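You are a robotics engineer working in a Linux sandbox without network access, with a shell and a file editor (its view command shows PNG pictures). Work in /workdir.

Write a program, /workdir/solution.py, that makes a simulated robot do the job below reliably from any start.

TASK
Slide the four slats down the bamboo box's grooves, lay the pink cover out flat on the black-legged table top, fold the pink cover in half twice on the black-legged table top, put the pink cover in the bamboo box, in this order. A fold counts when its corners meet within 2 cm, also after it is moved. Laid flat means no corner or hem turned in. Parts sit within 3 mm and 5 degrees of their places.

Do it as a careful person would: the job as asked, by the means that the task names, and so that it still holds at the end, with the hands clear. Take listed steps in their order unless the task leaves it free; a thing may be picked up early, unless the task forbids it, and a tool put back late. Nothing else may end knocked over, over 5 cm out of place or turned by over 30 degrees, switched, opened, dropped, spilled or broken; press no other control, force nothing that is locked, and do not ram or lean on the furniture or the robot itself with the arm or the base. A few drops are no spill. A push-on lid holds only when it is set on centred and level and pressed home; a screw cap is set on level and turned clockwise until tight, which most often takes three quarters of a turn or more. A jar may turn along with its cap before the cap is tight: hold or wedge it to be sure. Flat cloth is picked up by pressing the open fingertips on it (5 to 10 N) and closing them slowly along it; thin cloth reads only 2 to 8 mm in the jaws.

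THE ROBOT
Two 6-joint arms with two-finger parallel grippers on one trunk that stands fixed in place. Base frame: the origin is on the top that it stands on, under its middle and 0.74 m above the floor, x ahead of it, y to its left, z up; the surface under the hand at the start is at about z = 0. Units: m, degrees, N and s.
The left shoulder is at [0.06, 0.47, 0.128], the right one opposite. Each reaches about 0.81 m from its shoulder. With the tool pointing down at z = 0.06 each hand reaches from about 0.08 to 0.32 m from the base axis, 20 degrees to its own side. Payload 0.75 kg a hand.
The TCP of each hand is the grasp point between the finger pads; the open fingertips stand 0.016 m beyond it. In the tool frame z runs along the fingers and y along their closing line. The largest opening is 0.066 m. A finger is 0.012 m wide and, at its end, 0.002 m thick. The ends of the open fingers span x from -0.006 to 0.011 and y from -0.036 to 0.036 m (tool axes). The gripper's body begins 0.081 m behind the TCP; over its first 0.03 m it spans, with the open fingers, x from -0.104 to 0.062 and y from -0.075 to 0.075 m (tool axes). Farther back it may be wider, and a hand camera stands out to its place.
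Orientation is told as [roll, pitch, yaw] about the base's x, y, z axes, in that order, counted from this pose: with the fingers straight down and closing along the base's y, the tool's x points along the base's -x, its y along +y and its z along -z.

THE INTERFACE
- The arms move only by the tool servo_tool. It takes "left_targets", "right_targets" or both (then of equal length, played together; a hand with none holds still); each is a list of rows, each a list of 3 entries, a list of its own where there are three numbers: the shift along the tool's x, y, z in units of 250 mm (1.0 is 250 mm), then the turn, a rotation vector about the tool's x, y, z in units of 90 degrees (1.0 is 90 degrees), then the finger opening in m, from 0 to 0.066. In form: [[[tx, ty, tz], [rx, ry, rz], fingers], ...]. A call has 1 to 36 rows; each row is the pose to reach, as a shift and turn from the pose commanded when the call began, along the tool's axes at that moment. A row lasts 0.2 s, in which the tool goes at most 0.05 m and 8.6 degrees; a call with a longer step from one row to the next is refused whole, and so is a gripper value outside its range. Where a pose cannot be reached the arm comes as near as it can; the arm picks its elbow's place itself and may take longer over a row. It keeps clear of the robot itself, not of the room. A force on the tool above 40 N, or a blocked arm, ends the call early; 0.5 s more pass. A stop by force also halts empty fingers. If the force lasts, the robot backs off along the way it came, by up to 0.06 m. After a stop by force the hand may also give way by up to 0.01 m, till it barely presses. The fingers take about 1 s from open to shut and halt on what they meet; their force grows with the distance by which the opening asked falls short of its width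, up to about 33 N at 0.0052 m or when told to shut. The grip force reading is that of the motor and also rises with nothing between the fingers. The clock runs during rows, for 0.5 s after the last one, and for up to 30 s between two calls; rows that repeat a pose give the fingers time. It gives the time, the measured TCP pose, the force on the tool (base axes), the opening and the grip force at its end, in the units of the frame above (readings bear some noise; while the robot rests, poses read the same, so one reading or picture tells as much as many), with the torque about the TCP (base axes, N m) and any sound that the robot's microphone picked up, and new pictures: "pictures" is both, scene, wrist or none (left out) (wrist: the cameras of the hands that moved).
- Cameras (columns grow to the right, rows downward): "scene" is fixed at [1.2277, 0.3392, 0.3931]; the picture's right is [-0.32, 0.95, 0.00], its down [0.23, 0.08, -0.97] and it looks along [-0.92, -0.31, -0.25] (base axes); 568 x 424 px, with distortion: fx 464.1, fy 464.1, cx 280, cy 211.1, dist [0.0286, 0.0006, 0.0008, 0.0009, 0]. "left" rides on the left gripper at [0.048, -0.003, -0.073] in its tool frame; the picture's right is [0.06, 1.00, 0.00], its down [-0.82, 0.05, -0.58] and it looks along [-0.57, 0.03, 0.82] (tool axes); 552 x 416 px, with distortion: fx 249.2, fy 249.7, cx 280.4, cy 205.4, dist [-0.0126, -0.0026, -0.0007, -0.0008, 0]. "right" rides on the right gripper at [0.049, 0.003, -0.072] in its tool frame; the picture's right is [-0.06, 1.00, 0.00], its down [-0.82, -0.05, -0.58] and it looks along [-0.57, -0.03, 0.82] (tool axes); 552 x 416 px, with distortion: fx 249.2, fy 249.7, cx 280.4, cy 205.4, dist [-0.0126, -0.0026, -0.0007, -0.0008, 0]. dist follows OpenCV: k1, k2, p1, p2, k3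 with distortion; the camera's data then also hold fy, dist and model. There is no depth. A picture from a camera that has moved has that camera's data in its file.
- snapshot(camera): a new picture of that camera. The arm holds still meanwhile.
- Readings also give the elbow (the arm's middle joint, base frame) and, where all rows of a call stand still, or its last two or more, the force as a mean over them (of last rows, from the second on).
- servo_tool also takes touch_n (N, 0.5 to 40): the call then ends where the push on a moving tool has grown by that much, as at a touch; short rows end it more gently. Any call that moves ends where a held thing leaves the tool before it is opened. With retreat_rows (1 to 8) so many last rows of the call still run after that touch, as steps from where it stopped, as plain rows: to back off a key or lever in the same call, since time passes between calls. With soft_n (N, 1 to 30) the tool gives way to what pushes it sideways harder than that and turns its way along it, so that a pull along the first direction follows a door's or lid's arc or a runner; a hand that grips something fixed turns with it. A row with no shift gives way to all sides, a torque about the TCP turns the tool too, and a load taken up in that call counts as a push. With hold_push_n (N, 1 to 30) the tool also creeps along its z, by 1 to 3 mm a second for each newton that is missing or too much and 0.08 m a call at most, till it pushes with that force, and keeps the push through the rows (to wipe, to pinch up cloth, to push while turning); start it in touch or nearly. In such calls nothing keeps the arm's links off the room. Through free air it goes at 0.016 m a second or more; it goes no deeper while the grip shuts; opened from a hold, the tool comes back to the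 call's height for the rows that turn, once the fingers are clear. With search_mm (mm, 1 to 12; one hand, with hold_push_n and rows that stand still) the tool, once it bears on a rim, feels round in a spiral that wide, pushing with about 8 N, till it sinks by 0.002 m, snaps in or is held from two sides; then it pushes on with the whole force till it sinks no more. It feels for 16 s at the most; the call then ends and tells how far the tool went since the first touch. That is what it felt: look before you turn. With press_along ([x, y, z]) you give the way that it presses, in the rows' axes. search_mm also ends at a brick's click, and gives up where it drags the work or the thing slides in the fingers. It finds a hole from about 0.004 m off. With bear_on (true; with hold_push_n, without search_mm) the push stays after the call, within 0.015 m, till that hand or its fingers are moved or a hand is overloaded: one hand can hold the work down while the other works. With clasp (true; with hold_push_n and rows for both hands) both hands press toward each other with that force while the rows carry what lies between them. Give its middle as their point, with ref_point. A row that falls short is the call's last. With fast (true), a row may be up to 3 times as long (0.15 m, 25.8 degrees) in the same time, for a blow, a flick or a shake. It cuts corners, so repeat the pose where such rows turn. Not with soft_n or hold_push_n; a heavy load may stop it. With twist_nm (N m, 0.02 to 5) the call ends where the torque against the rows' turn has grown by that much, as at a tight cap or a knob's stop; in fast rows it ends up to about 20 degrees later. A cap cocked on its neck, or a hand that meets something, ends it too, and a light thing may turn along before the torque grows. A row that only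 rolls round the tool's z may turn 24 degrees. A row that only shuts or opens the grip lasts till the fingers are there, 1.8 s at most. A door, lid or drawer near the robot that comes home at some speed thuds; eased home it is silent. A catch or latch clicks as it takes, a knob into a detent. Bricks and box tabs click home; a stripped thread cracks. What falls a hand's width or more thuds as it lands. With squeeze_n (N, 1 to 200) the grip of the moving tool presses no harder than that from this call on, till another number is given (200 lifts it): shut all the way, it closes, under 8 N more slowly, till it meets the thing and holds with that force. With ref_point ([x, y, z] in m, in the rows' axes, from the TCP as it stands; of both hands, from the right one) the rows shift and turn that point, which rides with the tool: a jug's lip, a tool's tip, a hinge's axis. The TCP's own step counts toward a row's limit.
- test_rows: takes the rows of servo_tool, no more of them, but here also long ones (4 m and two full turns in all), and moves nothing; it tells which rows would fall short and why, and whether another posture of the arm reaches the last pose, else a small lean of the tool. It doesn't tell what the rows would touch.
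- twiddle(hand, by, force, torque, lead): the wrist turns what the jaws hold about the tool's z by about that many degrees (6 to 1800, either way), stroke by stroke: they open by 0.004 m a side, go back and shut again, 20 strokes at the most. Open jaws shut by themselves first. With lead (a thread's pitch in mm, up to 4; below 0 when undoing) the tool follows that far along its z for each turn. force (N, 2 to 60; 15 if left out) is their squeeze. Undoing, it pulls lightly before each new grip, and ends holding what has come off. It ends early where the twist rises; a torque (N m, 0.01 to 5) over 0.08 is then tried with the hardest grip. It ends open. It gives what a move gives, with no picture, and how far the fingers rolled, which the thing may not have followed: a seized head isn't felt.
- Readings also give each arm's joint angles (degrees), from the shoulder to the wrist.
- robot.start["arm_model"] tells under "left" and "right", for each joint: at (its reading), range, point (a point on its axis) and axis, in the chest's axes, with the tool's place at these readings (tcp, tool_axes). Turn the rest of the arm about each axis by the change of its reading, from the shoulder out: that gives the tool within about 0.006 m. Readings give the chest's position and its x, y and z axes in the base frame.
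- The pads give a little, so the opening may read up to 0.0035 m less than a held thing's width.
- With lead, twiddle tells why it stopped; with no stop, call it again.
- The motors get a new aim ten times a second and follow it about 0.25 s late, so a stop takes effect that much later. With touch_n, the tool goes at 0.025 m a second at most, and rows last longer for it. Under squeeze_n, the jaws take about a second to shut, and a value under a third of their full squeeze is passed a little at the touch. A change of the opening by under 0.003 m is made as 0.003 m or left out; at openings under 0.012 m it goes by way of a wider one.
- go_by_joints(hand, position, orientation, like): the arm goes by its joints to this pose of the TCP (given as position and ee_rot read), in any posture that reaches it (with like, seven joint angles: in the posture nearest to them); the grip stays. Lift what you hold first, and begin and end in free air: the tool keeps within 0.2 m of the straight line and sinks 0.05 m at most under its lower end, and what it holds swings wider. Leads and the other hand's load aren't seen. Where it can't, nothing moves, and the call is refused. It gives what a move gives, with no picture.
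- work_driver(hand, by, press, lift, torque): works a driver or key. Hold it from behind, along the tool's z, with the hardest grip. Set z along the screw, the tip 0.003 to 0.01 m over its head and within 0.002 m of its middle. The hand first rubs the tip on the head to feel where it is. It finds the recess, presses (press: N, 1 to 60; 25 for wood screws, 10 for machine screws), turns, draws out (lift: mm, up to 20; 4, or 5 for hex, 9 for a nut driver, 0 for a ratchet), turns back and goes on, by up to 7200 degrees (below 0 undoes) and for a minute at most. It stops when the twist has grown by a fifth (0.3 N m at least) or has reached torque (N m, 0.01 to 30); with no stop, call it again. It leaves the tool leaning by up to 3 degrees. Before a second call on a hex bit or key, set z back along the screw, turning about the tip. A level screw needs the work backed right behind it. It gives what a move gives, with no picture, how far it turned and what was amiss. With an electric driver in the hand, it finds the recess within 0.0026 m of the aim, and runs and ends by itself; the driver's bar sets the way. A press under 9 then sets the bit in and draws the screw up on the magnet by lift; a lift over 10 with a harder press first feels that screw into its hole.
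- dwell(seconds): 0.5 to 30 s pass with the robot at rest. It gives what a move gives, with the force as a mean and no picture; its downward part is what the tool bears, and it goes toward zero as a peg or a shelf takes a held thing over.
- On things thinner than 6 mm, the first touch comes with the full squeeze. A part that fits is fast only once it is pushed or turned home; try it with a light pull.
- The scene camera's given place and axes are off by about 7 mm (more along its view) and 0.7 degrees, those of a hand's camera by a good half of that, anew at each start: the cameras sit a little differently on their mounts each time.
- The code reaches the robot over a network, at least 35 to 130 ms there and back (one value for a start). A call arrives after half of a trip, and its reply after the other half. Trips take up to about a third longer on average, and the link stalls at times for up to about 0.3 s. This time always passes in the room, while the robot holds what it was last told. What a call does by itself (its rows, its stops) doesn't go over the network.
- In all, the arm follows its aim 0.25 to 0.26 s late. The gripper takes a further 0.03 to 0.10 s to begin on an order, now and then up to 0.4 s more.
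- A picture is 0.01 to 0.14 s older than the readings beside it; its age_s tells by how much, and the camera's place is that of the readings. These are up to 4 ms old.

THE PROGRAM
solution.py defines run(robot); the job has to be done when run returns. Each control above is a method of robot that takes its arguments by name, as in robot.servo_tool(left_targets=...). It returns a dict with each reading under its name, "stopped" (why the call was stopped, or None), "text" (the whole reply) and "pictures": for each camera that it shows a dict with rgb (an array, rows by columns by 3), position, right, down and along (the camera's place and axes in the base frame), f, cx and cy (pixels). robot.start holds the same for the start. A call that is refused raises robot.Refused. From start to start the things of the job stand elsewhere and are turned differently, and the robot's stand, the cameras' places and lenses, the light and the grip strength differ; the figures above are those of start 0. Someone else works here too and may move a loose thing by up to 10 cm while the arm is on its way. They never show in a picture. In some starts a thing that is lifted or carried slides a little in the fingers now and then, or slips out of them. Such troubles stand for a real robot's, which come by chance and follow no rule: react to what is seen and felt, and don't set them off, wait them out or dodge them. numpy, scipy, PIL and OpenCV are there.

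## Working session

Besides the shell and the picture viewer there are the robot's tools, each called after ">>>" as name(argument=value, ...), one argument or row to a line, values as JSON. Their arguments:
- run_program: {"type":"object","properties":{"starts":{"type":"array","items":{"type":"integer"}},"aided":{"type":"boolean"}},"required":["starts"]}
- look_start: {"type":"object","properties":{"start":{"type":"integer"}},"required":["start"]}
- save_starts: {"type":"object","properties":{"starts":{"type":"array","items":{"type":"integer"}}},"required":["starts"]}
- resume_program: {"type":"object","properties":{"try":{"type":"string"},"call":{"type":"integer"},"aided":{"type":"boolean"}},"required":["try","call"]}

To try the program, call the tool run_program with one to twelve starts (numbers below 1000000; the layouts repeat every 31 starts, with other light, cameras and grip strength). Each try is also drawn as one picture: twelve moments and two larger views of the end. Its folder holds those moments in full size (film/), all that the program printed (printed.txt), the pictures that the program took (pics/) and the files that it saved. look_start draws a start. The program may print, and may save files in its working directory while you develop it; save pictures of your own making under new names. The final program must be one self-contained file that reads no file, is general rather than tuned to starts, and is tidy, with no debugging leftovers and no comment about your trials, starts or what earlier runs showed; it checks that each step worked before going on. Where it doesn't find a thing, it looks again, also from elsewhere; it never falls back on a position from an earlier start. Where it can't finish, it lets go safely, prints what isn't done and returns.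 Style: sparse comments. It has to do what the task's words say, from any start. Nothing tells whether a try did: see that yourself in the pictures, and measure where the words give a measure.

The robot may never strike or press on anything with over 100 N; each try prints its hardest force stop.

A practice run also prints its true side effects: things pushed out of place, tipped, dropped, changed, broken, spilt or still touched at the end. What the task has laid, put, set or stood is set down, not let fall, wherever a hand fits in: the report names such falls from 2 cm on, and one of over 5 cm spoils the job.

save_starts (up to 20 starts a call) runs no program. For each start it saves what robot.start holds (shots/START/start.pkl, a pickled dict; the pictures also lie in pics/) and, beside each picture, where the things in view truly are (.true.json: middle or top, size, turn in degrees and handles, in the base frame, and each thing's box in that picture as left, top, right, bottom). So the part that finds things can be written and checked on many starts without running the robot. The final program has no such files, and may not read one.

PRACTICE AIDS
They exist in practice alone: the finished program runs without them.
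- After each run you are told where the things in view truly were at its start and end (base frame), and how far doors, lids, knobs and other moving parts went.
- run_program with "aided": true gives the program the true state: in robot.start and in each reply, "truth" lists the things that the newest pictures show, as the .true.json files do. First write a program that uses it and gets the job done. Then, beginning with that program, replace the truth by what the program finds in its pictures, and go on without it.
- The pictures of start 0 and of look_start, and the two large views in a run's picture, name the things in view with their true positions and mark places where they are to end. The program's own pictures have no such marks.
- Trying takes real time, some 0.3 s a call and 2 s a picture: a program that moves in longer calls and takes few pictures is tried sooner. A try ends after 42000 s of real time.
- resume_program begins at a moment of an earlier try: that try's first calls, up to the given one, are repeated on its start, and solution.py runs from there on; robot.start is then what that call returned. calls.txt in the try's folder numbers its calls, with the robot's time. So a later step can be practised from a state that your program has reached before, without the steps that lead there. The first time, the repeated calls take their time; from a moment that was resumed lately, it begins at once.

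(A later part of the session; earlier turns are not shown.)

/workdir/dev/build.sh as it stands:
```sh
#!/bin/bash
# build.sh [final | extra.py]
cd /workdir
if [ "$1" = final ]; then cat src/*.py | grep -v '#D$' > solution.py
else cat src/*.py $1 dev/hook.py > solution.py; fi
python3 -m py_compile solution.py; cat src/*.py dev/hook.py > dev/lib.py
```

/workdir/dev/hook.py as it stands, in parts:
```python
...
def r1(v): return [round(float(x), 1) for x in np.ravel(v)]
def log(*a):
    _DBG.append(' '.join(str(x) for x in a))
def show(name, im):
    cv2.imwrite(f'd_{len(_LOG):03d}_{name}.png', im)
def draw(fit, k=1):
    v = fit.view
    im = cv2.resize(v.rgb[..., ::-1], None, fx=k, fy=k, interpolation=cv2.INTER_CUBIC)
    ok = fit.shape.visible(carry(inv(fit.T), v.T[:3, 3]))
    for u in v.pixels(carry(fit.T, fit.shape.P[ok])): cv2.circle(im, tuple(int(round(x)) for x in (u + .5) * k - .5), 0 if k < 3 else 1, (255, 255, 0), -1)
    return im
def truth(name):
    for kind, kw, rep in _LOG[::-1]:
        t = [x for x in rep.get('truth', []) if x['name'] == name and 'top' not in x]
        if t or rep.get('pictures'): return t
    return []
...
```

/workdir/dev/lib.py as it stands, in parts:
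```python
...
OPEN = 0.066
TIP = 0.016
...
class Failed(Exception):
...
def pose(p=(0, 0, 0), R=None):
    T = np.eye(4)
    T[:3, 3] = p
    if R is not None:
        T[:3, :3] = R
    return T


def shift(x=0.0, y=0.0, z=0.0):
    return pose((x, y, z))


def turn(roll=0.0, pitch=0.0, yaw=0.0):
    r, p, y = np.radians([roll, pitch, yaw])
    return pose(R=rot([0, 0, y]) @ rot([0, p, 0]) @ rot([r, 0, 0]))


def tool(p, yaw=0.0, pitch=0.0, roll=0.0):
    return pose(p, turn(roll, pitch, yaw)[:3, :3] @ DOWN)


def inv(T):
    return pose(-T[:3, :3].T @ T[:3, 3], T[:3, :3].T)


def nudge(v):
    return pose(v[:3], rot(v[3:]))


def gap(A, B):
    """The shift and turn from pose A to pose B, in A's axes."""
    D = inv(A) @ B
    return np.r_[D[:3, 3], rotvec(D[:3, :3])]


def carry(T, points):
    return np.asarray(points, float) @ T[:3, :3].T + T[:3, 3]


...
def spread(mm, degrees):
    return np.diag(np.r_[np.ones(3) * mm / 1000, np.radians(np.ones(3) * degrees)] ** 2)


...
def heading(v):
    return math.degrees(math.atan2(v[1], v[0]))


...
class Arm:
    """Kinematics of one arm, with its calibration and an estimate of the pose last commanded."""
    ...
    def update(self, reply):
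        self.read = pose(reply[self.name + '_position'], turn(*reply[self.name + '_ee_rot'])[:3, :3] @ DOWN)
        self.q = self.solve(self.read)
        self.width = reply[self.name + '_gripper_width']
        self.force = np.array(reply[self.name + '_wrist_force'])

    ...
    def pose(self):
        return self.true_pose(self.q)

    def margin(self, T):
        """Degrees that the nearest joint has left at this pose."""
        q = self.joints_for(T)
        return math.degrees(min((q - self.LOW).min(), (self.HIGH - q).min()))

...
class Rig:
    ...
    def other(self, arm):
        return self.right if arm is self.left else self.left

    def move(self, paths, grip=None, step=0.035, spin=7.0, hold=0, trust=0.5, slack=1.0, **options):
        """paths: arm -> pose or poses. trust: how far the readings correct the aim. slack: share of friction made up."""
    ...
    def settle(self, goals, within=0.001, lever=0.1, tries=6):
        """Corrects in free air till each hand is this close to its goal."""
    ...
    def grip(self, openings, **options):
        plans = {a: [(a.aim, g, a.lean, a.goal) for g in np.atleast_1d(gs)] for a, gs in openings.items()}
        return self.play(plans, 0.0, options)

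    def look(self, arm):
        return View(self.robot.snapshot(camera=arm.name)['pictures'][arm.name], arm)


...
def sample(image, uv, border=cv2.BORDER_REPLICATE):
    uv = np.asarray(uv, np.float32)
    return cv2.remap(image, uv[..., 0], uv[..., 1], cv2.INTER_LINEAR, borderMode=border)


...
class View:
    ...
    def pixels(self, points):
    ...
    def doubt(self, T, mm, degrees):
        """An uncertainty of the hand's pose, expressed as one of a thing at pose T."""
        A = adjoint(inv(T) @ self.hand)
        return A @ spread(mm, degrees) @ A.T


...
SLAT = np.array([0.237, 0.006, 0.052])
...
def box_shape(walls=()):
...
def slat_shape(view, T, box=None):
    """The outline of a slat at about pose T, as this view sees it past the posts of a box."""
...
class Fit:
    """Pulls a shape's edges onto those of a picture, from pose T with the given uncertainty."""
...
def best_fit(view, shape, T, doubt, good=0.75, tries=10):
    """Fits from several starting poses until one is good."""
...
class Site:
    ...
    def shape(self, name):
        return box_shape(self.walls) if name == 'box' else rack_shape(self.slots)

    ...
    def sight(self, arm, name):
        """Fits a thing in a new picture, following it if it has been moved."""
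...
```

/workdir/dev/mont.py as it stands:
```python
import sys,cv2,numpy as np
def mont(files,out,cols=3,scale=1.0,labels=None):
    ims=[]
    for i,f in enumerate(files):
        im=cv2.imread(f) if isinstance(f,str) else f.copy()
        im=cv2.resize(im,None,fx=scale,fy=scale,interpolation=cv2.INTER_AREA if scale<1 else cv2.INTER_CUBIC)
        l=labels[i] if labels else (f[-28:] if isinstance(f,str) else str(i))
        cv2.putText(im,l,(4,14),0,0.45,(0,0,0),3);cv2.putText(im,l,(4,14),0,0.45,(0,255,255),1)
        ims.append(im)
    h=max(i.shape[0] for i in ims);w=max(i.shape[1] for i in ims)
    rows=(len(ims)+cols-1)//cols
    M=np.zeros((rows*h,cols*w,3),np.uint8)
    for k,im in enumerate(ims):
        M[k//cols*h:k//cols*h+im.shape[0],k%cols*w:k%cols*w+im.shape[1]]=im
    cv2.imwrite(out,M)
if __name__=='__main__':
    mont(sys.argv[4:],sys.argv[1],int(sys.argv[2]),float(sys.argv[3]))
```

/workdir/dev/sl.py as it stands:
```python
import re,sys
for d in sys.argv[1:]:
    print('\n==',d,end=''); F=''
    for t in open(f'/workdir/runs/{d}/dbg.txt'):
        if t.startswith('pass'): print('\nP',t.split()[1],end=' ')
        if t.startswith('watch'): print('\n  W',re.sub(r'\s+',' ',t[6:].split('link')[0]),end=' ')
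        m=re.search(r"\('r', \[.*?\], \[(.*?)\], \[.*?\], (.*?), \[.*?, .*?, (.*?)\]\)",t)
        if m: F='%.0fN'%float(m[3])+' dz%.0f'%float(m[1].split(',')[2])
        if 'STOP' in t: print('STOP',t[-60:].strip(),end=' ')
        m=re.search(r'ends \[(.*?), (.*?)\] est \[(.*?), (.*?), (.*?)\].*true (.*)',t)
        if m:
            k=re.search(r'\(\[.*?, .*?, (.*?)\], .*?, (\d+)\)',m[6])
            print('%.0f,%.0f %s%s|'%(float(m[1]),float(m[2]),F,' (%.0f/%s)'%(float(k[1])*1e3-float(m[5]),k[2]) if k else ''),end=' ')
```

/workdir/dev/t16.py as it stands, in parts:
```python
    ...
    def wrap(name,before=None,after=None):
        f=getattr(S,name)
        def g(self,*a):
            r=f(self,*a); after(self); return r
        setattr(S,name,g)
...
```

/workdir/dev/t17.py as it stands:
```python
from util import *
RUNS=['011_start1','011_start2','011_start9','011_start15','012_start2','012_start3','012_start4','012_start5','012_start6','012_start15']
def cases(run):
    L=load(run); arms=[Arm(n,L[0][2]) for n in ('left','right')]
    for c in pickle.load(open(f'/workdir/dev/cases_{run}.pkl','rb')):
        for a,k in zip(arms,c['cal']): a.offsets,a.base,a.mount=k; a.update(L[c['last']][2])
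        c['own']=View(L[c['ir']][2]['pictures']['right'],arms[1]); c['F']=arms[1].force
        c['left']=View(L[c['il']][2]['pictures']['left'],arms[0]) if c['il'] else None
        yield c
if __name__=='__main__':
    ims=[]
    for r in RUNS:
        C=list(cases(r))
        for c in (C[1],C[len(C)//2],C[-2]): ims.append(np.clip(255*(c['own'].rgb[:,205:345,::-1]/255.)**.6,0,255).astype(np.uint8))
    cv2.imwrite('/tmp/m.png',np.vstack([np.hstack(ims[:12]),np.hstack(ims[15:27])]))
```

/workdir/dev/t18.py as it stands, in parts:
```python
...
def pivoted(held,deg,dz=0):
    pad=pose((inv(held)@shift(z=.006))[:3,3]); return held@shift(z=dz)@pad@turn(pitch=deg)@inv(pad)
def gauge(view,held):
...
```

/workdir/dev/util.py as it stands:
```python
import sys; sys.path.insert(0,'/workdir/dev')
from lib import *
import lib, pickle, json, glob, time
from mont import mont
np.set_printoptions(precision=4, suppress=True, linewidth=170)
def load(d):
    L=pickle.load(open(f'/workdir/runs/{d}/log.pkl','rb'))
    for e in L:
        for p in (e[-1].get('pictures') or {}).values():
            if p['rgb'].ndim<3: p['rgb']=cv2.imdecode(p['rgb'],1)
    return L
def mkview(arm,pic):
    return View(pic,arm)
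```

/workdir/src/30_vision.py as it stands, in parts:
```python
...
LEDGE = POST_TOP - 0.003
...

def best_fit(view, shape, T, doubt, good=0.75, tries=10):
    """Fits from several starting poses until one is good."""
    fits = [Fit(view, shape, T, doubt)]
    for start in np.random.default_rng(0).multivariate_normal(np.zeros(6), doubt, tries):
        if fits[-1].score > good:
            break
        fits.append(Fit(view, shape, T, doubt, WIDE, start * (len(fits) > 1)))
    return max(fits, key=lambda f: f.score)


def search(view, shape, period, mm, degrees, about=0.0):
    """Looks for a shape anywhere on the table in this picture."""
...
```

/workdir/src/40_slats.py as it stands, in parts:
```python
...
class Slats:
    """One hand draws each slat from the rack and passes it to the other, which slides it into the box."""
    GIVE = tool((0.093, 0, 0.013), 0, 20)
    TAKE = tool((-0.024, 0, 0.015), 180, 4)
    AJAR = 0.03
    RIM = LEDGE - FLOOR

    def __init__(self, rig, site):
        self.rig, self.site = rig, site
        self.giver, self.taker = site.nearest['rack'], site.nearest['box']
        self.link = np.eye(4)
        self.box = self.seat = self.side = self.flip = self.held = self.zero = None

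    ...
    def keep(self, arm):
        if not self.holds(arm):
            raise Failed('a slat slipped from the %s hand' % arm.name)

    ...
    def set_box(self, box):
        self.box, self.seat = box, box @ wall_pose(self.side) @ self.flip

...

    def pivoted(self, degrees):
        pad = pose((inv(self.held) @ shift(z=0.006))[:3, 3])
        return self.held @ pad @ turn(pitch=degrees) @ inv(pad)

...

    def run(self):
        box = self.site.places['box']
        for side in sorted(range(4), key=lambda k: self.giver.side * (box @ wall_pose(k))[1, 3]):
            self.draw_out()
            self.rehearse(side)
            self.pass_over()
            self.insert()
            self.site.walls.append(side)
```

View /tmp/m.png

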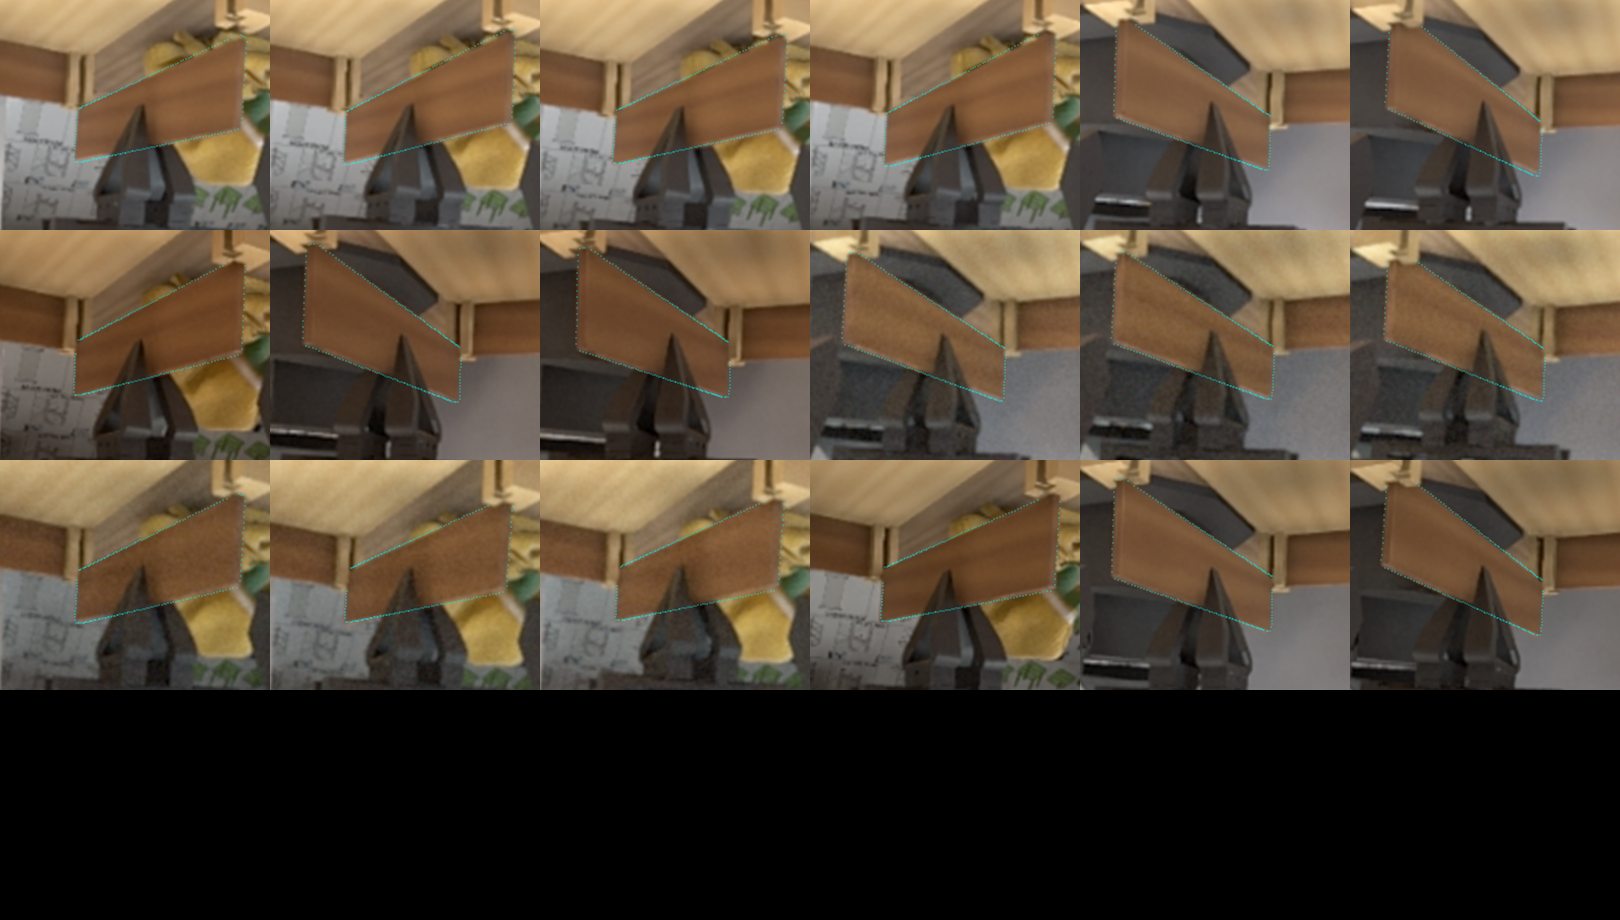

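```bash
cd /workdir/dev && cat > t20.py <<'EOF'
from t18 import *
def scan(view,shape,poses):
    smooth=np.log(cv2.GaussianBlur(view.image,(0,0),.6)+20)
    gx,gy=(cv2.Sobel(smooth,cv2.CV_32F,*d)/8*(1-view.hidden)[...,None] for d in ((1,0),(0,1)))
    P=np.einsum('nij,pj->npi',poses[:,:3,:3],shape.P)+poses[:,None,:3,3]
    uv=view.pixels(P); m=len(poses)//2
    d=view.pixels(carry(poses[m],shape.P+1e-3*shape.D))-uv[m]; d/=np.linalg.norm(d,axis=1,keepdims=True)
    across=np.linalg.norm(sample(gy,uv,cv2.BORDER_CONSTANT)*d[:,:1]-sample(gx,uv,cv2.BORDER_CONSTANT)*d[:,1:],axis=2)
    return np.sqrt(np.minimum(across,.5)).mean(1)
errs=[]
for r in RUNS[:4]:
    n=-1
    for c in cases(r):
        v=c['own']; L=c['left']
        if c['n']!=n: n=c['n']; print('\n',r[4:],n,end=': ')
        h=c['held0']@nudge(gap(c['held0'],c['held'])*[0,1,0,0,0,1]); a,p,o=gauge(v,h)
        bf=best_fit(L,box_shape(c['walls']),c['place'],L.doubt(c['place'],2,.5),.65,4)
        hand=bf.T@inv(c['box'])@v.hand
        G=np.array([hand@pivoted(h,q,dz) for q in np.arange(-10,10.1,.5) for dz in np.arange(-.01,.0101,.001)])
        G=np.concatenate([G@shift(x,y) for x in (-.0015,0,.0015) for y in (-.0015,0,.0015)])
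        sh=slat_shape(L,hand@h,bf.T); s=scan(L,sh,G); T=G[s.argmax()]
        f=Fit(L,slat_shape(L,T,bf.T),T,spread((1.2,1.,.8),(.5,.3,.2)),(2,2)); E=inv(bf.T)@f.T
        t=c['true'][0] if c['true'] else None
        Bg=carry(hand@pivoted(h,a),(-SLAT[0]/2,0,SLAT[2]/2))[2] if p>.19 else np.nan; B=carry(f.T,(-SLAT[0]/2,0,SLAT[2]/2))[2]
        print('%.2f'%f.score,'e%.0f t%.1f/%s B%.0f'%((E[2,3]+.001-t['centre'][2])*1e3,-math.degrees(math.asin(E[2,0])),t['tilt'],(B-Bg)*1e3) if t else '',end=' | ')
EOF
python3 t20.py
```

```text
 start1 0: 0.96 e0 t-0.7/1 B-0 | 0.91 e-1 t1.5/1 B-0 | 0.94 e-1 t-0.3/0 B-2 | 0.89 e-0 t-0.6/0 B-4 | 
 start1 1: 0.63 e1 t-0.6/1 B1 | 0.62 e1 t1.9/2 B2 | 0.72 e1 t1.0/1 B2 | 0.58 e-0 t0.5/1 B-2 | 0.66 e1 t0.5/1 B1 | 0.50 e-23 t-0.1/2 Bnan | 
 start1 2: 0.78 e1 t-0.1/0 B-0 | 0.75 e0 t2.4/2 B0 | 0.75 e-0 t0.5/1 B-1 | 0.86 e1 t-0.3/0 B-1 | 
 start1 3: 0.78 e2 t-0.3/0 B2 | 0.83 e1 t0.9/1 B2 | 0.79 e1 t-0.7/1 B3 | 0.57 e-2 t1.3/0 B0 | 
 start2 0: 0.96 e-1 t-0.4/1 B-1 | 0.92 e-0 t1.1/1 B-1 | 0.95 e-1 t1.8/2 B-2 | 0.97 e-1 t0.4/1 B-2 | 0.99 e-1 t0.1/0 B-4 | 
 start2 1: 0.63 e1 t0.4/0 B1 | 0.69 e0 t1.8/1 B1 | 0.57 e-19 t-0.6/8 Bnan | 
 start2 2: 0.77 e-0 t-0.6/2 B-0 | 0.78 e-1 t2.6/2 B-1 | 0.79 e-1 t4.9/4 B-2 | 0.83 e-1 t4.6/4 Bnan | 0.75 e1 t3.1/4 Bnan | 0.23 e-14 t-4.3/14 Bnan | 
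 start2 3: 0.80 e2 t0.1/0 B-0 | 0.81 e1 t1.2/1 B1 | 0.81 e2 t0.5/0 B1 | 0.83 e2 t2.7/3 B0 | 0.78 e1 t0.8/0 B0 | 0.92 e-0 t-0.0/0 B-4 | 
 start9 0: 0.94 e-0 t1.4/1 B-0 | 0.93 e-2 t1.1/1 B-1 | 0.87 e-1 t1.6/1 B-0 | 0.90 e-0 t-0.1/1 B-0 | 0.91 e-1 t-0.2/0 B-4 | 
 start9 1: 0.77 e-1 t0.0/1 B-0 | 0.80 e-1 t1.8/1 B0 | 0.79 e-2 t2.3/1 B0 | 0.80 e-0 t1.5/1 B-1 | 0.71 e-0 t0.9/0 B-1 | 
 start9 2: 0.68 e0 t-0.8/1 B-0 | 0.62 e-0 t2.8/2 B0 | 0.71 e-1 t4.2/3 B1 | 0.72 e-0 t3.8/3 B-1 | 0.64 e0 t2.7/2 Bnan | 0.75 e2 t-0.4/0 Bnan | 
 start9 3: 0.77 e2 t-0.5/0 B1 | 0.85 e2 t0.5/1 B2 | 0.85 e2 t0.2/0 B2 | 0.86 e-1 t-0.1/0 B-3 | 
 start15 0: 0.97 e-0 t0.5/0 B-0 | 0.95 e-1 t2.2/2 B-1 | 0.93 e-1 t0.8/1 B-2 | 0.91 e-1 t1.0/1 B-1 | 0.94 e-1 t0.2/0 B-1 | 0.97 e-2 t-0.2/0 B-2 | 
 start15 1: 0.64 e1 t-0.4/1 B2 | 0.78 e0 t3.2/2 B1 | 0.81 e-1 t4.9/4 Bnan | 0.54 e-1 t3.2/4 Bnan | 0.49 e-7 t-1.8/2 Bnan | 0.38 e-27 t-5.4/8 Bnan | 
 start15 2: 0.80 e-0 t-0.7/1 B-0 | 0.85 e-0 t2.4/2 B-0 | 0.72 e1 t0.1/1 B1 | 0.71 e3 t-0.3/1 B0 | 
 start15 3: 0.72 e2 t-0.1/0 B1 | 0.86 e1 t1.3/1 B0 | 0.82 e2 t0.6/1 B1 | 0.86 e-0 t-0.5/0 B-3 | 
```

```bash
cd /workdir/dev && cat > t21.py <<'EOF'
from util import *
for r in ['012_start2','012_start5','012_start6','012_start15','012_start4','011_start1','011_start15','011_start9']:
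    L=load(r); n=-1; k=0; arm=Arm('right',L[0][2])
    for c in pickle.load(open(f'cases_{r}.pkl','rb')):
        if c['kind']!='wall' or not c['true']: continue
        if c['n']!=n: n=c['n']; k=0; print('\n',r[4:],n,end=': ')
        k+=1
        if k>3: continue
        arm.offsets,arm.base,arm.mount=c['cal'][1]; arm.update(L[c['last']][2])
        b=[t for i in (c['il'],c['ir']) if i for t in L[i][2]['truth'] if t['name']=='bamboo box' and 'top' not in t]
        if not b: continue
        b=b[0]; t=c['true'][0]; rel=inv(c['box'])@c['seat']; TB=shift(*b['centre'][:2])@turn(yaw=wrap(b['yaw'],90))
        S=TB@rel; p=carry(inv(S),t['centre']); e=gap(c['seat'],arm.pose@c['held'])
        print('true x%.0f y%.0f z%.0f yaw%.0f est x%.1f y%.1f yaw%.1f'%(*(p*1e3-[0,0,52]),wrap(t['yaw']-b['yaw'],90),*(e[:2]*1e3),np.degrees(e[5])),end=' | ')
EOF
python3 t21.py
```

```text
 start2 0: true x-0 y0 z12 yaw0 est x1.5 y-0.8 yaw-0.4 | true x-1 y1 z-1 yaw0 est x0.0 y0.8 yaw-0.1 | true x-1 y1 z-1 yaw0 est x-0.7 y1.1 yaw0.1 | 
 start2 1: true x1 y1 z12 yaw0 est x1.9 y-0.5 yaw-0.1 | true x-3 y4 z2 yaw0 est x-1.4 y2.4 yaw0.1 | true x-3 y4 z2 yaw0 est x-1.7 y2.4 yaw-0.1 | 
 start2 2: true x1 y-2 z12 yaw0 est x1.3 y-3.2 yaw-0.2 | true x2 y2 z-5 yaw1 est x2.5 y-0.2 yaw0.3 | true x-1 y0 z-6 yaw0 est x-0.2 y-1.2 yaw-0.2 | 
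 start2 3: true x1 y1 z14 yaw0 est x-0.9 y0.5 yaw-0.0 | true x2 y-1 z-1 yaw0 est x-0.1 y-1.3 yaw-0.1 | true x0 y-1 z-4 yaw0 est x-1.7 y-0.8 yaw0.0 | 
 start5 0: true x1 y-0 z15 yaw0 est x0.7 y-0.4 yaw-0.0 | true x-0 y-0 z-2 yaw0 est x0.2 y-0.0 yaw0.0 | true x-1 y1 z-7 yaw0 est x-0.8 y0.2 yaw0.0 | 
 start5 1: true x-2 y1 z13 yaw0 est x0.7 y0.2 yaw0.0 | true x-4 y1 z1 yaw0 est x-0.9 y1.4 yaw-0.0 | true x-3 y1 z1 yaw0 est x-0.9 y2.0 yaw-0.1 | 
 start5 2: true x-4 y-0 z7 yaw0 est x-1.8 y0.1 yaw0.0 | true x-1 y1 z-12 yaw0 est x0.3 y0.9 yaw0.0 | true x0 y1 z-14 yaw0 est x1.5 y-0.3 yaw-0.3 | 
 start6 0: true x0 y0 z13 yaw0 est x0.7 y-0.3 yaw-0.2 | true x1 y0 z-2 yaw0 est x1.6 y-0.1 yaw0.3 | true x-1 y0 z-6 yaw0 est x-0.7 y-0.3 yaw-0.2 | 
 start6 1: true x-1 y1 z7 yaw0 est x0.7 y0.0 yaw0.0 | true x-1 y2 z13 yaw0 est x0.8 y0.6 yaw0.1 | true x-3 y1 z-3 yaw-1 est x-0.7 y0.6 yaw-0.0 | 
 start6 2: true x-1 y2 z13 yaw-1 est x-0.4 y0.1 yaw-0.1 | true x-0 y3 z2 yaw0 est x0.4 y1.0 yaw0.3 | true x-0 y4 z2 yaw0 est x0.5 y1.8 yaw-0.1 | 
 start6 3: true x1 y2 z14 yaw0 est x-1.1 y1.5 yaw-0.2 | true x1 y1 z12 yaw0 est x-1.4 y0.5 yaw-0.2 | true x1 y-0 z14 yaw0 est x-0.7 y-0.5 yaw-0.0 | 
 start15 0: true x1 y-1 z13 yaw0 est x1.8 y-1.7 yaw-0.2 | true x-1 y0 z-1 yaw0 est x-0.6 y-0.5 yaw-0.0 | true x-0 y-1 z-6 yaw0 est x-0.2 y0.3 yaw0.1 | 
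 start15 1: true x-1 y-1 z15 yaw-1 est x0.5 y-1.8 yaw-0.2 | true x-1 y0 z-5 yaw0 est x-0.8 y-0.4 yaw-0.2 | true x-0 y1 z-7 yaw0 est x0.3 y-0.4 yaw-0.1 | 
 start4 0: true x-1 y-1 z15 yaw0 est x0.8 y-1.6 yaw-0.3 | true x-3 y1 z1 yaw0 est x-1.5 y0.4 yaw0.2 | true x-3 y1 z1 yaw0 est x-0.9 y0.7 yaw-0.2 | 
 start1 0: true x5 y-1 z12 yaw0 est x4.8 y-1.2 yaw0.4 | true x-1 y-0 z-3 yaw0 est x-1.1 y-0.8 yaw-0.1 | true x0 y0 z-6 yaw0 est x-0.3 y0.4 yaw-0.1 | 
 start1 1: true x0 y-2 z13 yaw0 est x0.7 y-3.3 yaw0.4 | true x-1 y1 z6 yaw0 est x-0.9 y0.1 yaw-0.2 | true x-1 y3 z2 yaw0 est x-1.0 y2.2 yaw-0.0 | 
 start1 2: true x2 y1 z10 yaw0 est x2.5 y1.1 yaw0.6 | true x-1 y-1 z-2 yaw0 est x-0.2 y-1.7 yaw0.4 | true x-0 y-0 z-5 yaw0 est x0.0 y-1.0 yaw0.3 | 
 start1 3: true x3 y0 z13 yaw1 est x0.4 y-0.9 yaw0.9 | true x1 y0 z1 yaw0 est x-1.5 y-0.8 yaw0.1 | true x-0 y0 z-2 yaw0 est x-2.2 y-0.8 yaw0.2 | 
 start15 0: true x5 y-3 z12 yaw-1 est x4.0 y-3.4 yaw-0.3 | true x1 y1 z-1 yaw0 est x-0.7 y0.7 yaw-0.1 | true x0 y1 z-3 yaw0 est x-1.1 y0.3 yaw-0.1 | 
 start15 1: true x0 y-5 z13 yaw0 est x1.9 y-4.3 yaw0.4 | true x-2 y1 z-3 yaw0 est x-0.7 y1.0 yaw0.0 | true x-1 y-1 z-6 yaw0 est x1.1 y-0.2 yaw0.3 | 
 start15 2: true x1 y1 z11 yaw-1 est x3.3 y-0.0 yaw-0.1 | true x-3 y1 z-2 yaw-1 est x-0.3 y-0.4 yaw-0.3 | true x0 y-0 z-5 yaw1 est x0.3 y1.2 yaw-0.1 | 
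 start15 3: true x5 y0 z11 yaw0 est x3.6 y0.1 yaw-0.4 | true x1 y0 z-3 yaw0 est x-0.4 y-0.1 yaw-0.3 | true x-1 y-0 z-6 yaw-1 est x-0.3 y0.3 yaw-0.0 | 
 start9 0: true x2 y1 z7 yaw-1 est x3.1 y0.7 yaw-0.4 | true x-3 y-0 z1 yaw0 est x-1.8 y-0.0 yaw0.3 | true x-1 y-0 z-11 yaw0 est x0.8 y-0.6 yaw0.4 | 
 start9 1: true x-0 y-2 z13 yaw0 est x1.2 y-2.5 yaw-0.4 | true x-2 y2 z1 yaw0 est x-1.4 y0.8 yaw-0.0 | true x-2 y2 z1 yaw0 est x-0.8 y1.3 yaw0.0 | 
 start9 2: true x1 y-6 z15 yaw0 est x2.7 y-6.1 yaw-0.5 | true x-2 y0 z-2 yaw0 est x-0.7 y0.7 yaw-0.0 | true x0 y-1 z-7 yaw0 est x1.4 y-0.2 yaw0.2 | 
 start9 3: true x2 y-3 z15 yaw0 est x1.6 y-2.5 yaw-0.5 | true x0 y1 z-0 yaw0 est x0.4 y1.2 yaw0.0 | true x1 y0 z-5 yaw0 est x1.0 y1.7 yaw0.1 | 
```

```bash
cd /workdir && python3 - <<'EOF'
s=open('src/40_slats.py').read()
a=s.index('    def pivoted('); b=s.index('    def run(self):')
new='''    def check_grip(self):
        """Measures the slat's sideways place in the jaws with that hand's own camera."""
        view = self.rig.look(self.taker)
        T = view.hand @ self.held
        fit = Fit(view, slat_shape(view, T), T, spread((0.01, 1.5, 0.01), (0.01, 0.01, 0.7)))
        e = gap(view.hand @ self.held, fit.T); log('own', round(fit.score, 2), fit.count, r1(e[:3] * 1e3), np.round(np.degrees(e[3:]), 2))  #D
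        if fit.score > 0.5:
            self.held = inv(view.hand) @ fit.T
        self.taken, self.slip = self.held, np.zeros(2)

    def post_watcher(self):
        middle, wall = self.box[:3, 3], self.seat[:3, 3]
        for share in (0.45, 0.3, 0.15, 0):
            eye = middle + [share * (middle - wall)[0], 0.34 * self.giver.side, 0]
            yaw = heading(0.3 * middle + 0.7 * wall - eye)
            T = shift(eye[0], eye[1]) @ turn(yaw=yaw) @ tool((0.085, 0, 0.17), 0, -52)
            if self.giver.margin(T) > 12:
                break
        self.rig.move({self.giver: T}, grip=OPEN, hold=3)

    def outline(self, box, T, slips, pad=np.eye(4)):
        """Fits the slat, which has risen and pivoted about pad from pose T by one of these slips."""
        poses = np.array([T @ shift(z=rise) @ pad @ turn(pitch=pivot) @ inv(pad) for rise, pivot in slips])
        shape = slat_shape(box.view, poses[len(poses) // 2], box.T)
        offsets = [shift(x, y) for x in (-0.0015, 0, 0.0015) for y in (-0.0015, 0, 0.0015)]
        merit = np.array([edge_strength(box.view, shape, poses @ offset) for offset in offsets])
        j, k = np.unravel_index(merit.argmax(), merit.shape)
        T = poses[k] @ offsets[j]
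        return Fit(box.view, slat_shape(box.view, T, box.T), T, spread((1.2, 1, 0.8), (0.5, 0.3, 0.2)), (2, 2)), np.array(slips[k])

    def ends(self, slat):
        """Heights of a slat's lower corners above the narrow part of the grooves."""
        return carry(inv(self.box) @ slat, np.array([(1, 0, -1), (-1, 0, -1)]) * SLAT / 2)[:, 2] - LEDGE

    def watch(self, first=False):
        """Follows the box and the slat's slip in the jaws with the free hand's camera."""
        self.keep(self.taker)
        box = self.site.sight(self.giver, 'box')
        link = gap(box.T, self.box)
        if first and np.linalg.norm(link[:3]) < 0.006 and abs(link[5]) < 0.03:
            self.link = nudge(link)
        self.set_box(box.T @ self.link)
        hand = box.T @ inv(self.box) @ self.taker.pose
        slips = [self.slip + (rise, pivot) for rise in np.arange(-0.014, 0.0141, 0.001) for pivot in np.arange(-10, 10.1, 0.5)]
        fit, slip = self.outline(box, hand @ self.taken, slips, pose((inv(self.taken) @ shift(z=0.006))[:3, 3]))
        if fit.score > 0.45:
            self.slip, self.held = slip, self.taken @ nudge(gap(hand @ self.taken, fit.T) * [1, 0, 1, 0, 1, 0])
        e = gap(self.seat, self.taker.pose @ self.held); log('   ends', r1(self.ends(self.taker.pose @ self.held) * 1e3), 'est', r1(e[:3] * 1e3 + [0, 0, 35]), r1(np.degrees(e[3:])), 'fit', round(fit.score, 2), r1(slip * [1e3, 1]), 'true', [(t['centre'], t['yaw'], t['tilt']) for t in truth('side slat') if t['centre'][1] < -0.2 and np.linalg.norm(np.subtract(t['centre'][:2], self.seat[:2, 3])) < 0.05], [t['centre'][:2] for t in truth('bamboo box')]); show('watch', draw(fit))  #D
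        return self.ends(self.taker.pose @ self.held)

    def at(self, height, along=0.0, tilt=0.0):
        return self.seat @ nudge([along, 0, height, 0, tilt, 0]) @ inv(self.held)

    def jiggle(self, depth, tilt, toward, size, count=19):
        """Lowers the slat lightly, leaning toward one end and sweeping the other one sideways."""
        arm, path = self.taker, []
        start = gap(self.seat, arm.pose @ self.held) * [0, 0, 1, 0, 1, 0]
        goal = np.array([0, 0, self.RIM - depth, 0, tilt, 0])
        for k in range(1, count + 1):
            swing = 0.5 * size * math.sin(2 * math.pi * k / 8) * min(1, (count - k) / 3)
            shake = np.array([0.0022 * toward, swing, 0, 0, 0, -toward * swing / (SLAT[0] / 2)])
            path.append(self.seat @ nudge(start + (goal - start) * min(1, k / (0.75 * count)) + shake) @ inv(self.held))
        self.rig.move({arm: path}, trust=0.5)
        if arm.force[2] > 3.5:
            arm.aim = shift(z=-0.5 * (arm.pose - arm.goal)[2, 3] - max(0, arm.force[2] - 6) / 1500) @ arm.aim

    def thread(self):
        """Feels first one end of the slat into its groove, then the other."""
        above = self.at(self.RIM + 0.011, -0.002, 0.045)
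        self.rig.move({self.taker: above}, hold=1)
        self.rig.settle({self.taker: above}, 0.001, 0.12)
        size = 0.003
        for _ in range(10):
            ends = self.watch()
            if ends.max() < -0.014:
                return True
            if abs(self.slip[1]) > 14 or size > 0.0055:
                break
            if ends.max() < -0.006:
                self.jiggle(0.021, 0, 0, 0.001, 8)
            elif ends.min() > -0.0025:
                self.jiggle(0.0, 0.045, -1, size)
            else:
                self.jiggle(0.004 - min(ends.max(), 0), 0, np.clip((ends[1] - ends[0]) / 0.004, -1, 1), size)
            size += 0.0004 * (ends.max() > -0.0025)
        return False

    def insert(self):
        rig, arm = self.rig, self.taker
        rig.move({arm: [self.at(0.12), self.at(self.RIM + 0.02)]})
        self.post_watcher()
        self.check_grip()
        for attempt in range(5):
            self.watch(attempt == 0)
            if self.thread():
                rig.move({arm: self.at(-0.005)}, step=0.002, trust=0, touch_n=8)
                if self.watch().max() < 0.012 - self.RIM:
                    rig.grip({arm: self.AJAR})
                    return rig.move({arm: shift(z=0.08) @ arm.goal})
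            rig.move({arm: shift(z=0.02 - self.ends(arm.pose @ self.held).min()) @ arm.goal}, step=0.01, hold=1)
        raise Failed('a slat would not go down its grooves')

    def press_home(self):
        """Checks that the slat stands on the box's floor, and presses its higher end down if not."""
        rig, arm = self.rig, self.taker
        for _ in range(3):
            box = self.site.sight(self.giver, 'box')
            self.set_box(box.T @ self.link)
            slips = [(rise, pivot) for rise in np.arange(-0.002, 0.0161, 0.001) for pivot in np.arange(-3, 3.1, 0.5)]
            fit, _ = self.outline(box, box.T @ inv(self.box) @ self.seat, slips)
            ends = self.ends(self.box @ inv(box.T) @ fit.T) + self.RIM
            log('   home', r1(ends * 1e3), round(fit.score, 2), fit.count)  #D
            if ends.mean() < 0.003 and fit.score > 0.45:
                return
            top = self.seat @ shift(-0.03, 0, SLAT[2] / 2 + TIP) @ pose(R=self.TAKE[:3, :3])
            rig.move({arm: shift(z=0.03) @ top}, grip=0.0, hold=4)
            rig.move({arm: shift(z=-0.006) @ top}, step=0.003, touch_n=10)
            rig.move({arm: shift(z=0.06) @ top})
        print('A slat may not be fully home.')

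'''
s=s[:a]+new+s[b:]
s=s.replace("            self.insert()\n","            self.insert()\n            self.press_home()\n")
s=s.replace("TAKE = tool((-0.024, 0, 0.015), 180, 4)","TAKE = tool((-0.021, 0, 0.012), 180, 7)")
s=s.replace("self.held = self.zero = None","self.taken = self.held = self.slip = None")
open('src/40_slats.py','w').write(s)
s=open('src/30_vision.py').read()
s=s.replace('''def best_fit(''','''def edge_strength(view, shape, poses):
    """How well a picture shows the shape's edges at each of many poses that lie close together."""
    smooth = np.log(cv2.GaussianBlur(view.image, (0, 0), 0.6) + 20)
    uv = view.pixels(np.einsum('nij,pj->npi', poses[:, :3, :3], shape.P) + poses[:, None, :3, 3])
    along = view.pixels(carry(poses[len(poses) // 2], shape.P + 1e-3 * shape.D)) - uv[len(poses) // 2]
    along /= np.linalg.norm(along, axis=1, keepdims=True)
    gx, gy = (sample(cv2.Sobel(smooth, cv2.CV_32F, *d) / 8 * (1 - view.hidden)[..., None], uv, cv2.BORDER_CONSTANT)
              for d in ((1, 0), (0, 1)))
    return np.sqrt(np.minimum(np.linalg.norm(gy * along[:, :1] - gx * along[:, 1:], axis=2), 0.5)).mean(1)


def best_fit(''')
open('src/30_vision.py','w').write(s)
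s=open('dev/sl.py').read()
s=s.replace("""        m=re.search(r'ends \\[""","""        if 'home' in t: print(t.strip(),end=' ')\n        m=re.search(r'ends \\[""").replace("print('%.0f,%.0f %s%s|'%(float(m[1]),float(m[2]),F,","print('%.0f,%.0f %s%s|'%(float(m[1]),float(m[2]),F+' s'+re.search(r'fit .*? \\[(.*?)\\]',t)[1].replace('.0','').replace(' ',''),")
open('dev/sl.py','w').write(s)
EOF
dev/build.sh
```

```text
(no output)
```

>>> run_program(
  starts=[2,5,6,3],
  aided=true,
)

```text
start 2: the program ran to its end; ended at 401 s after 227 calls; force stops 0; side effects: cb side0 is still touched; picture: runs/013_start2/film.png
truly, at the start (base frame, m): side slat middle [0.296, 0.347, 0.034], turned 19.0 degrees; side slat middle [0.313, 0.3, 0.034], turned 19.0 degrees; side slat middle [0.329, 0.252, 0.034], turned 19.0 degrees; side slat middle [0.345, 0.205, 0.034], turned 19.0 degrees; pink cover middle [0.355, -0.059, 0.021], its own corners [[0.281, 0.054, 0.04], [0.318, -0.106, 0.003], [0.369, -0.193, 0.003], [0.449, 0.079, 0.01]], 32% lying open; black-legged table top top [0.29, -0.05, 0.0], turned -90.0 degrees; bamboo box top [0.305, -0.4, 0.009], turned 0.0 degrees; slat insert middle [0.321, 0.276, 0.012], turned -71.0 degrees; bamboo box middle [0.305, -0.4, 0.031], turned -90.0 degrees; yellow t-shirt middle [0.594, -0.5, 0.035], its own corners (two of the hem, then the upper outer ends) [[0.513, -0.495, 0.002], [0.589, -0.477, 0.001], [0.61, -0.598, 0.001], [0.533, -0.427, 0.003]], the middle of its top edge [0.686, -0.552, 0.002], 17% lying open
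truly, at the end (base frame, m): side slat middle [0.317, -0.273, 0.108], turned -180.0 degrees; side slat middle [0.433, -0.404, 0.035], turned -92.0 degrees; side slat middle [0.184, -0.395, 0.035], turned -92.0 degrees; side slat middle [0.304, -0.524, 0.035], turned 178.0 degrees; pink cover middle [0.355, -0.059, 0.021], its own corners [[0.281, 0.054, 0.04], [0.318, -0.106, 0.003], [0.369, -0.193, 0.003], [0.449, 0.079, 0.01]], 32% lying open; bamboo box top [0.309, -0.399, 0.009], turned -2.0 degrees; bamboo box middle [0.309, -0.399, 0.031], turned -92.0 degrees; yellow t-shirt middle [0.594, -0.5, 0.035], its own corners (two of the hem, then the upper outer ends) [[0.513, -0.495, 0.002], [0.589, -0.477, 0.001], [0.61, -0.598, 0.001], [0.533, -0.427, 0.003]], the middle of its top edge [0.686, -0.552, 0.002], 17% lying open
insert
    raise Failed('a slat would not go down its grooves')
<run_path>.Failed: a slat would not go down its grooves

start 5: the program ran to its end; ended at 373 s after 208 calls; force stops 0; side effects: none; picture: runs/013_start5/film.png
truly, at the start (base frame, m): side slat middle [0.361, 0.353, 0.034], turned -9.0 degrees; side slat middle [0.353, 0.304, 0.034], turned -9.0 degrees; side slat middle [0.344, 0.254, 0.034], turned -9.0 degrees; side slat middle [0.336, 0.205, 0.034], turned -9.0 degrees; pink cover middle [0.355, -0.059, 0.021], its own corners [[0.281, 0.054, 0.04], [0.318, -0.106, 0.003], [0.369, -0.193, 0.003], [0.449, 0.079, 0.01]], 32% lying open; bamboo box top [0.305, -0.4, 0.009], turned 0.0 degrees; slat insert middle [0.348, 0.279, 0.012], turned -99.0 degrees; bamboo box middle [0.305, -0.4, 0.031], turned -90.0 degrees; yellow t-shirt middle [0.594, -0.5, 0.035], its own corners (two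 of the hem, then the upper outer ends) [[0.513, -0.495, 0.002], [0.589, -0.477, 0.001], [0.61, -0.598, 0.001], [0.533, -0.427, 0.003]], the middle of its top edge [0.686, -0.552, 0.002], 17% lying open
truly, at the end (base frame, m): side slat middle [0.304, -0.274, 0.035], turned 180.0 degrees; side slat middle [0.429, -0.399, 0.035], turned -90.0 degrees; side slat middle [0.178, -0.399, 0.035], turned -90.0 degrees; side slat middle [0.304, -0.524, 0.035], turned 180.0 degrees; pink cover middle [0.355, -0.059, 0.021], its own corners [[0.281, 0.054, 0.04], [0.318, -0.106, 0.003], [0.369, -0.193, 0.003], [0.449, 0.079, 0.01]], 32% lying open; bamboo box top [0.303, -0.399, 0.009], turned 0.0 degrees; bamboo box middle [0.303, -0.399, 0.031], turned -90.0 degrees; yellow t-shirt middle [0.594, -0.5, 0.035], its own corners (two of the hem, then the upper outer ends) [[0.513, -0.495, 0.002], [0.589, -0.477, 0.001], [0.61, -0.598, 0.001], [0.533, -0.427, 0.003]], the middle of its top edge [0.686, -0.552, 0.002], 17% lying open

start 6: the program ran to its end; ended at 327 s after 199 calls; force stops 0; side effects: cb side1 is still touched; picture: runs/013_start6/film.png
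truly, at the start (base frame, m): side slat middle [0.316, 0.343, 0.034], turned 3.0 degrees; side slat middle [0.319, 0.293, 0.034], turned 3.0 degrees; side slat middle [0.322, 0.243, 0.034], turned 3.0 degrees; side slat middle [0.324, 0.193, 0.034], turned 3.0 degrees; pink cover middle [0.355, -0.059, 0.021], its own corners [[0.281, 0.054, 0.04], [0.318, -0.106, 0.003], [0.369, -0.193, 0.003], [0.449, 0.079, 0.01]], 32% lying open; black-legged table top top [0.29, -0.05, 0.0], turned -90.0 degrees; bamboo box top [0.305, -0.4, 0.009], turned 0.0 degrees; bamboo box middle [0.305, -0.4, 0.031], turned -90.0 degrees; yellow t-shirt middle [0.594, -0.5, 0.035], its own corners (two of the hem, then the upper outer ends) [[0.513, -0.495, 0.002], [0.589, -0.477, 0.001], [0.61, -0.598, 0.001], [0.533, -0.427, 0.003]], the middle of its top edge [0.686, -0.552, 0.002], 17% lying open; slat insert middle [0.32, 0.268, 0.012], turned -87.0 degrees
truly, at the end (base frame, m): side slat middle [0.316, 0.343, 0.034], turned 3.0 degrees; side slat middle [0.434, -0.398, 0.106], turned -92.0 degrees; side slat middle [0.185, -0.395, 0.035], turned -92.0 degrees; side slat middle [0.306, -0.524, 0.035], turned 178.0 degrees; pink cover middle [0.355, -0.059, 0.021], its own corners [[0.281, 0.054, 0.04], [0.318, -0.106, 0.003], [0.369, -0.193, 0.003], [0.449, 0.079, 0.01]], 32% lying open; bamboo box top [0.31, -0.399, 0.009], turned -2.0 degrees; bamboo box middle [0.31, -0.399, 0.031], turned -92.0 degrees; yellow t-shirt middle [0.594, -0.5, 0.035], its own corners (two of the hem, then the upper outer ends) [[0.513, -0.495, 0.002], [0.589, -0.477, 0.001], [0.61, -0.598, 0.001], [0.533, -0.427, 0.003]], the middle of its top edge [0.686, -0.552, 0.002], 17% lying open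; slat insert middle [0.32, 0.268, 0.012], turned -87.0 degrees
insert
    raise Failed('a slat would not go down its grooves')
<run_path>.Failed: a slat would not go down its grooves

start 3: the program ran to its end; ended at 392 s after 224 calls; force stops 0; side effects: none; picture: runs/013_start3/film.png
truly, at the start (base frame, m): side slat middle [0.319, 0.346, 0.034], turned -3.0 degrees; side slat middle [0.317, 0.296, 0.034], turned -3.0 degrees; side slat middle [0.314, 0.246, 0.034], turned -3.0 degrees; side slat middle [0.312, 0.196, 0.034], turned -3.0 degrees; pink cover middle [0.355, -0.059, 0.021], its own corners [[0.281, 0.054, 0.04], [0.318, -0.106, 0.003], [0.369, -0.193, 0.003], [0.449, 0.079, 0.01]], 32% lying open; black-legged table top top [0.29, -0.05, 0.0], turned -90.0 degrees; bamboo box top [0.305, -0.4, 0.009], turned 0.0 degrees; slat insert middle [0.316, 0.271, 0.012], turned -93.0 degrees; bamboo box middle [0.305, -0.4, 0.031], turned -90.0 degrees; yellow t-shirt middle [0.594, -0.5, 0.035], its own corners (two of the hem, then the upper outer ends) [[0.513, -0.495, 0.002], [0.589, -0.477, 0.001], [0.61, -0.598, 0.001], [0.533, -0.427, 0.003]], the middle of its top edge [0.686, -0.552, 0.002], 17% lying open
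truly, at the end (base frame, m): side slat middle [0.302, -0.282, 0.035], turned -179.0 degrees; side slat middle [0.428, -0.405, 0.035], turned -89.0 degrees; side slat middle [0.178, -0.408, 0.035], turned -89.0 degrees; side slat middle [0.304, -0.532, 0.035], turned -179.0 degrees; pink cover middle [0.355, -0.059, 0.021], its own corners [[0.281, 0.054, 0.04], [0.318, -0.106, 0.003], [0.369, -0.193, 0.003], [0.449, 0.079, 0.01]], 32% lying open; bamboo box top [0.303, -0.407, 0.009], turned 1.0 degrees; bamboo box middle [0.303, -0.407, 0.031], turned -89.0 degrees; yellow t-shirt middle [0.594, -0.5, 0.035], its own corners (two of the hem, then the upper outer ends) [[0.513, -0.495, 0.002], [0.589, -0.477, 0.001], [0.61, -0.598, 0.001], [0.533, -0.427, 0.003]], the middle of its top edge [0.686, -0.552, 0.002], 17% lying open
```

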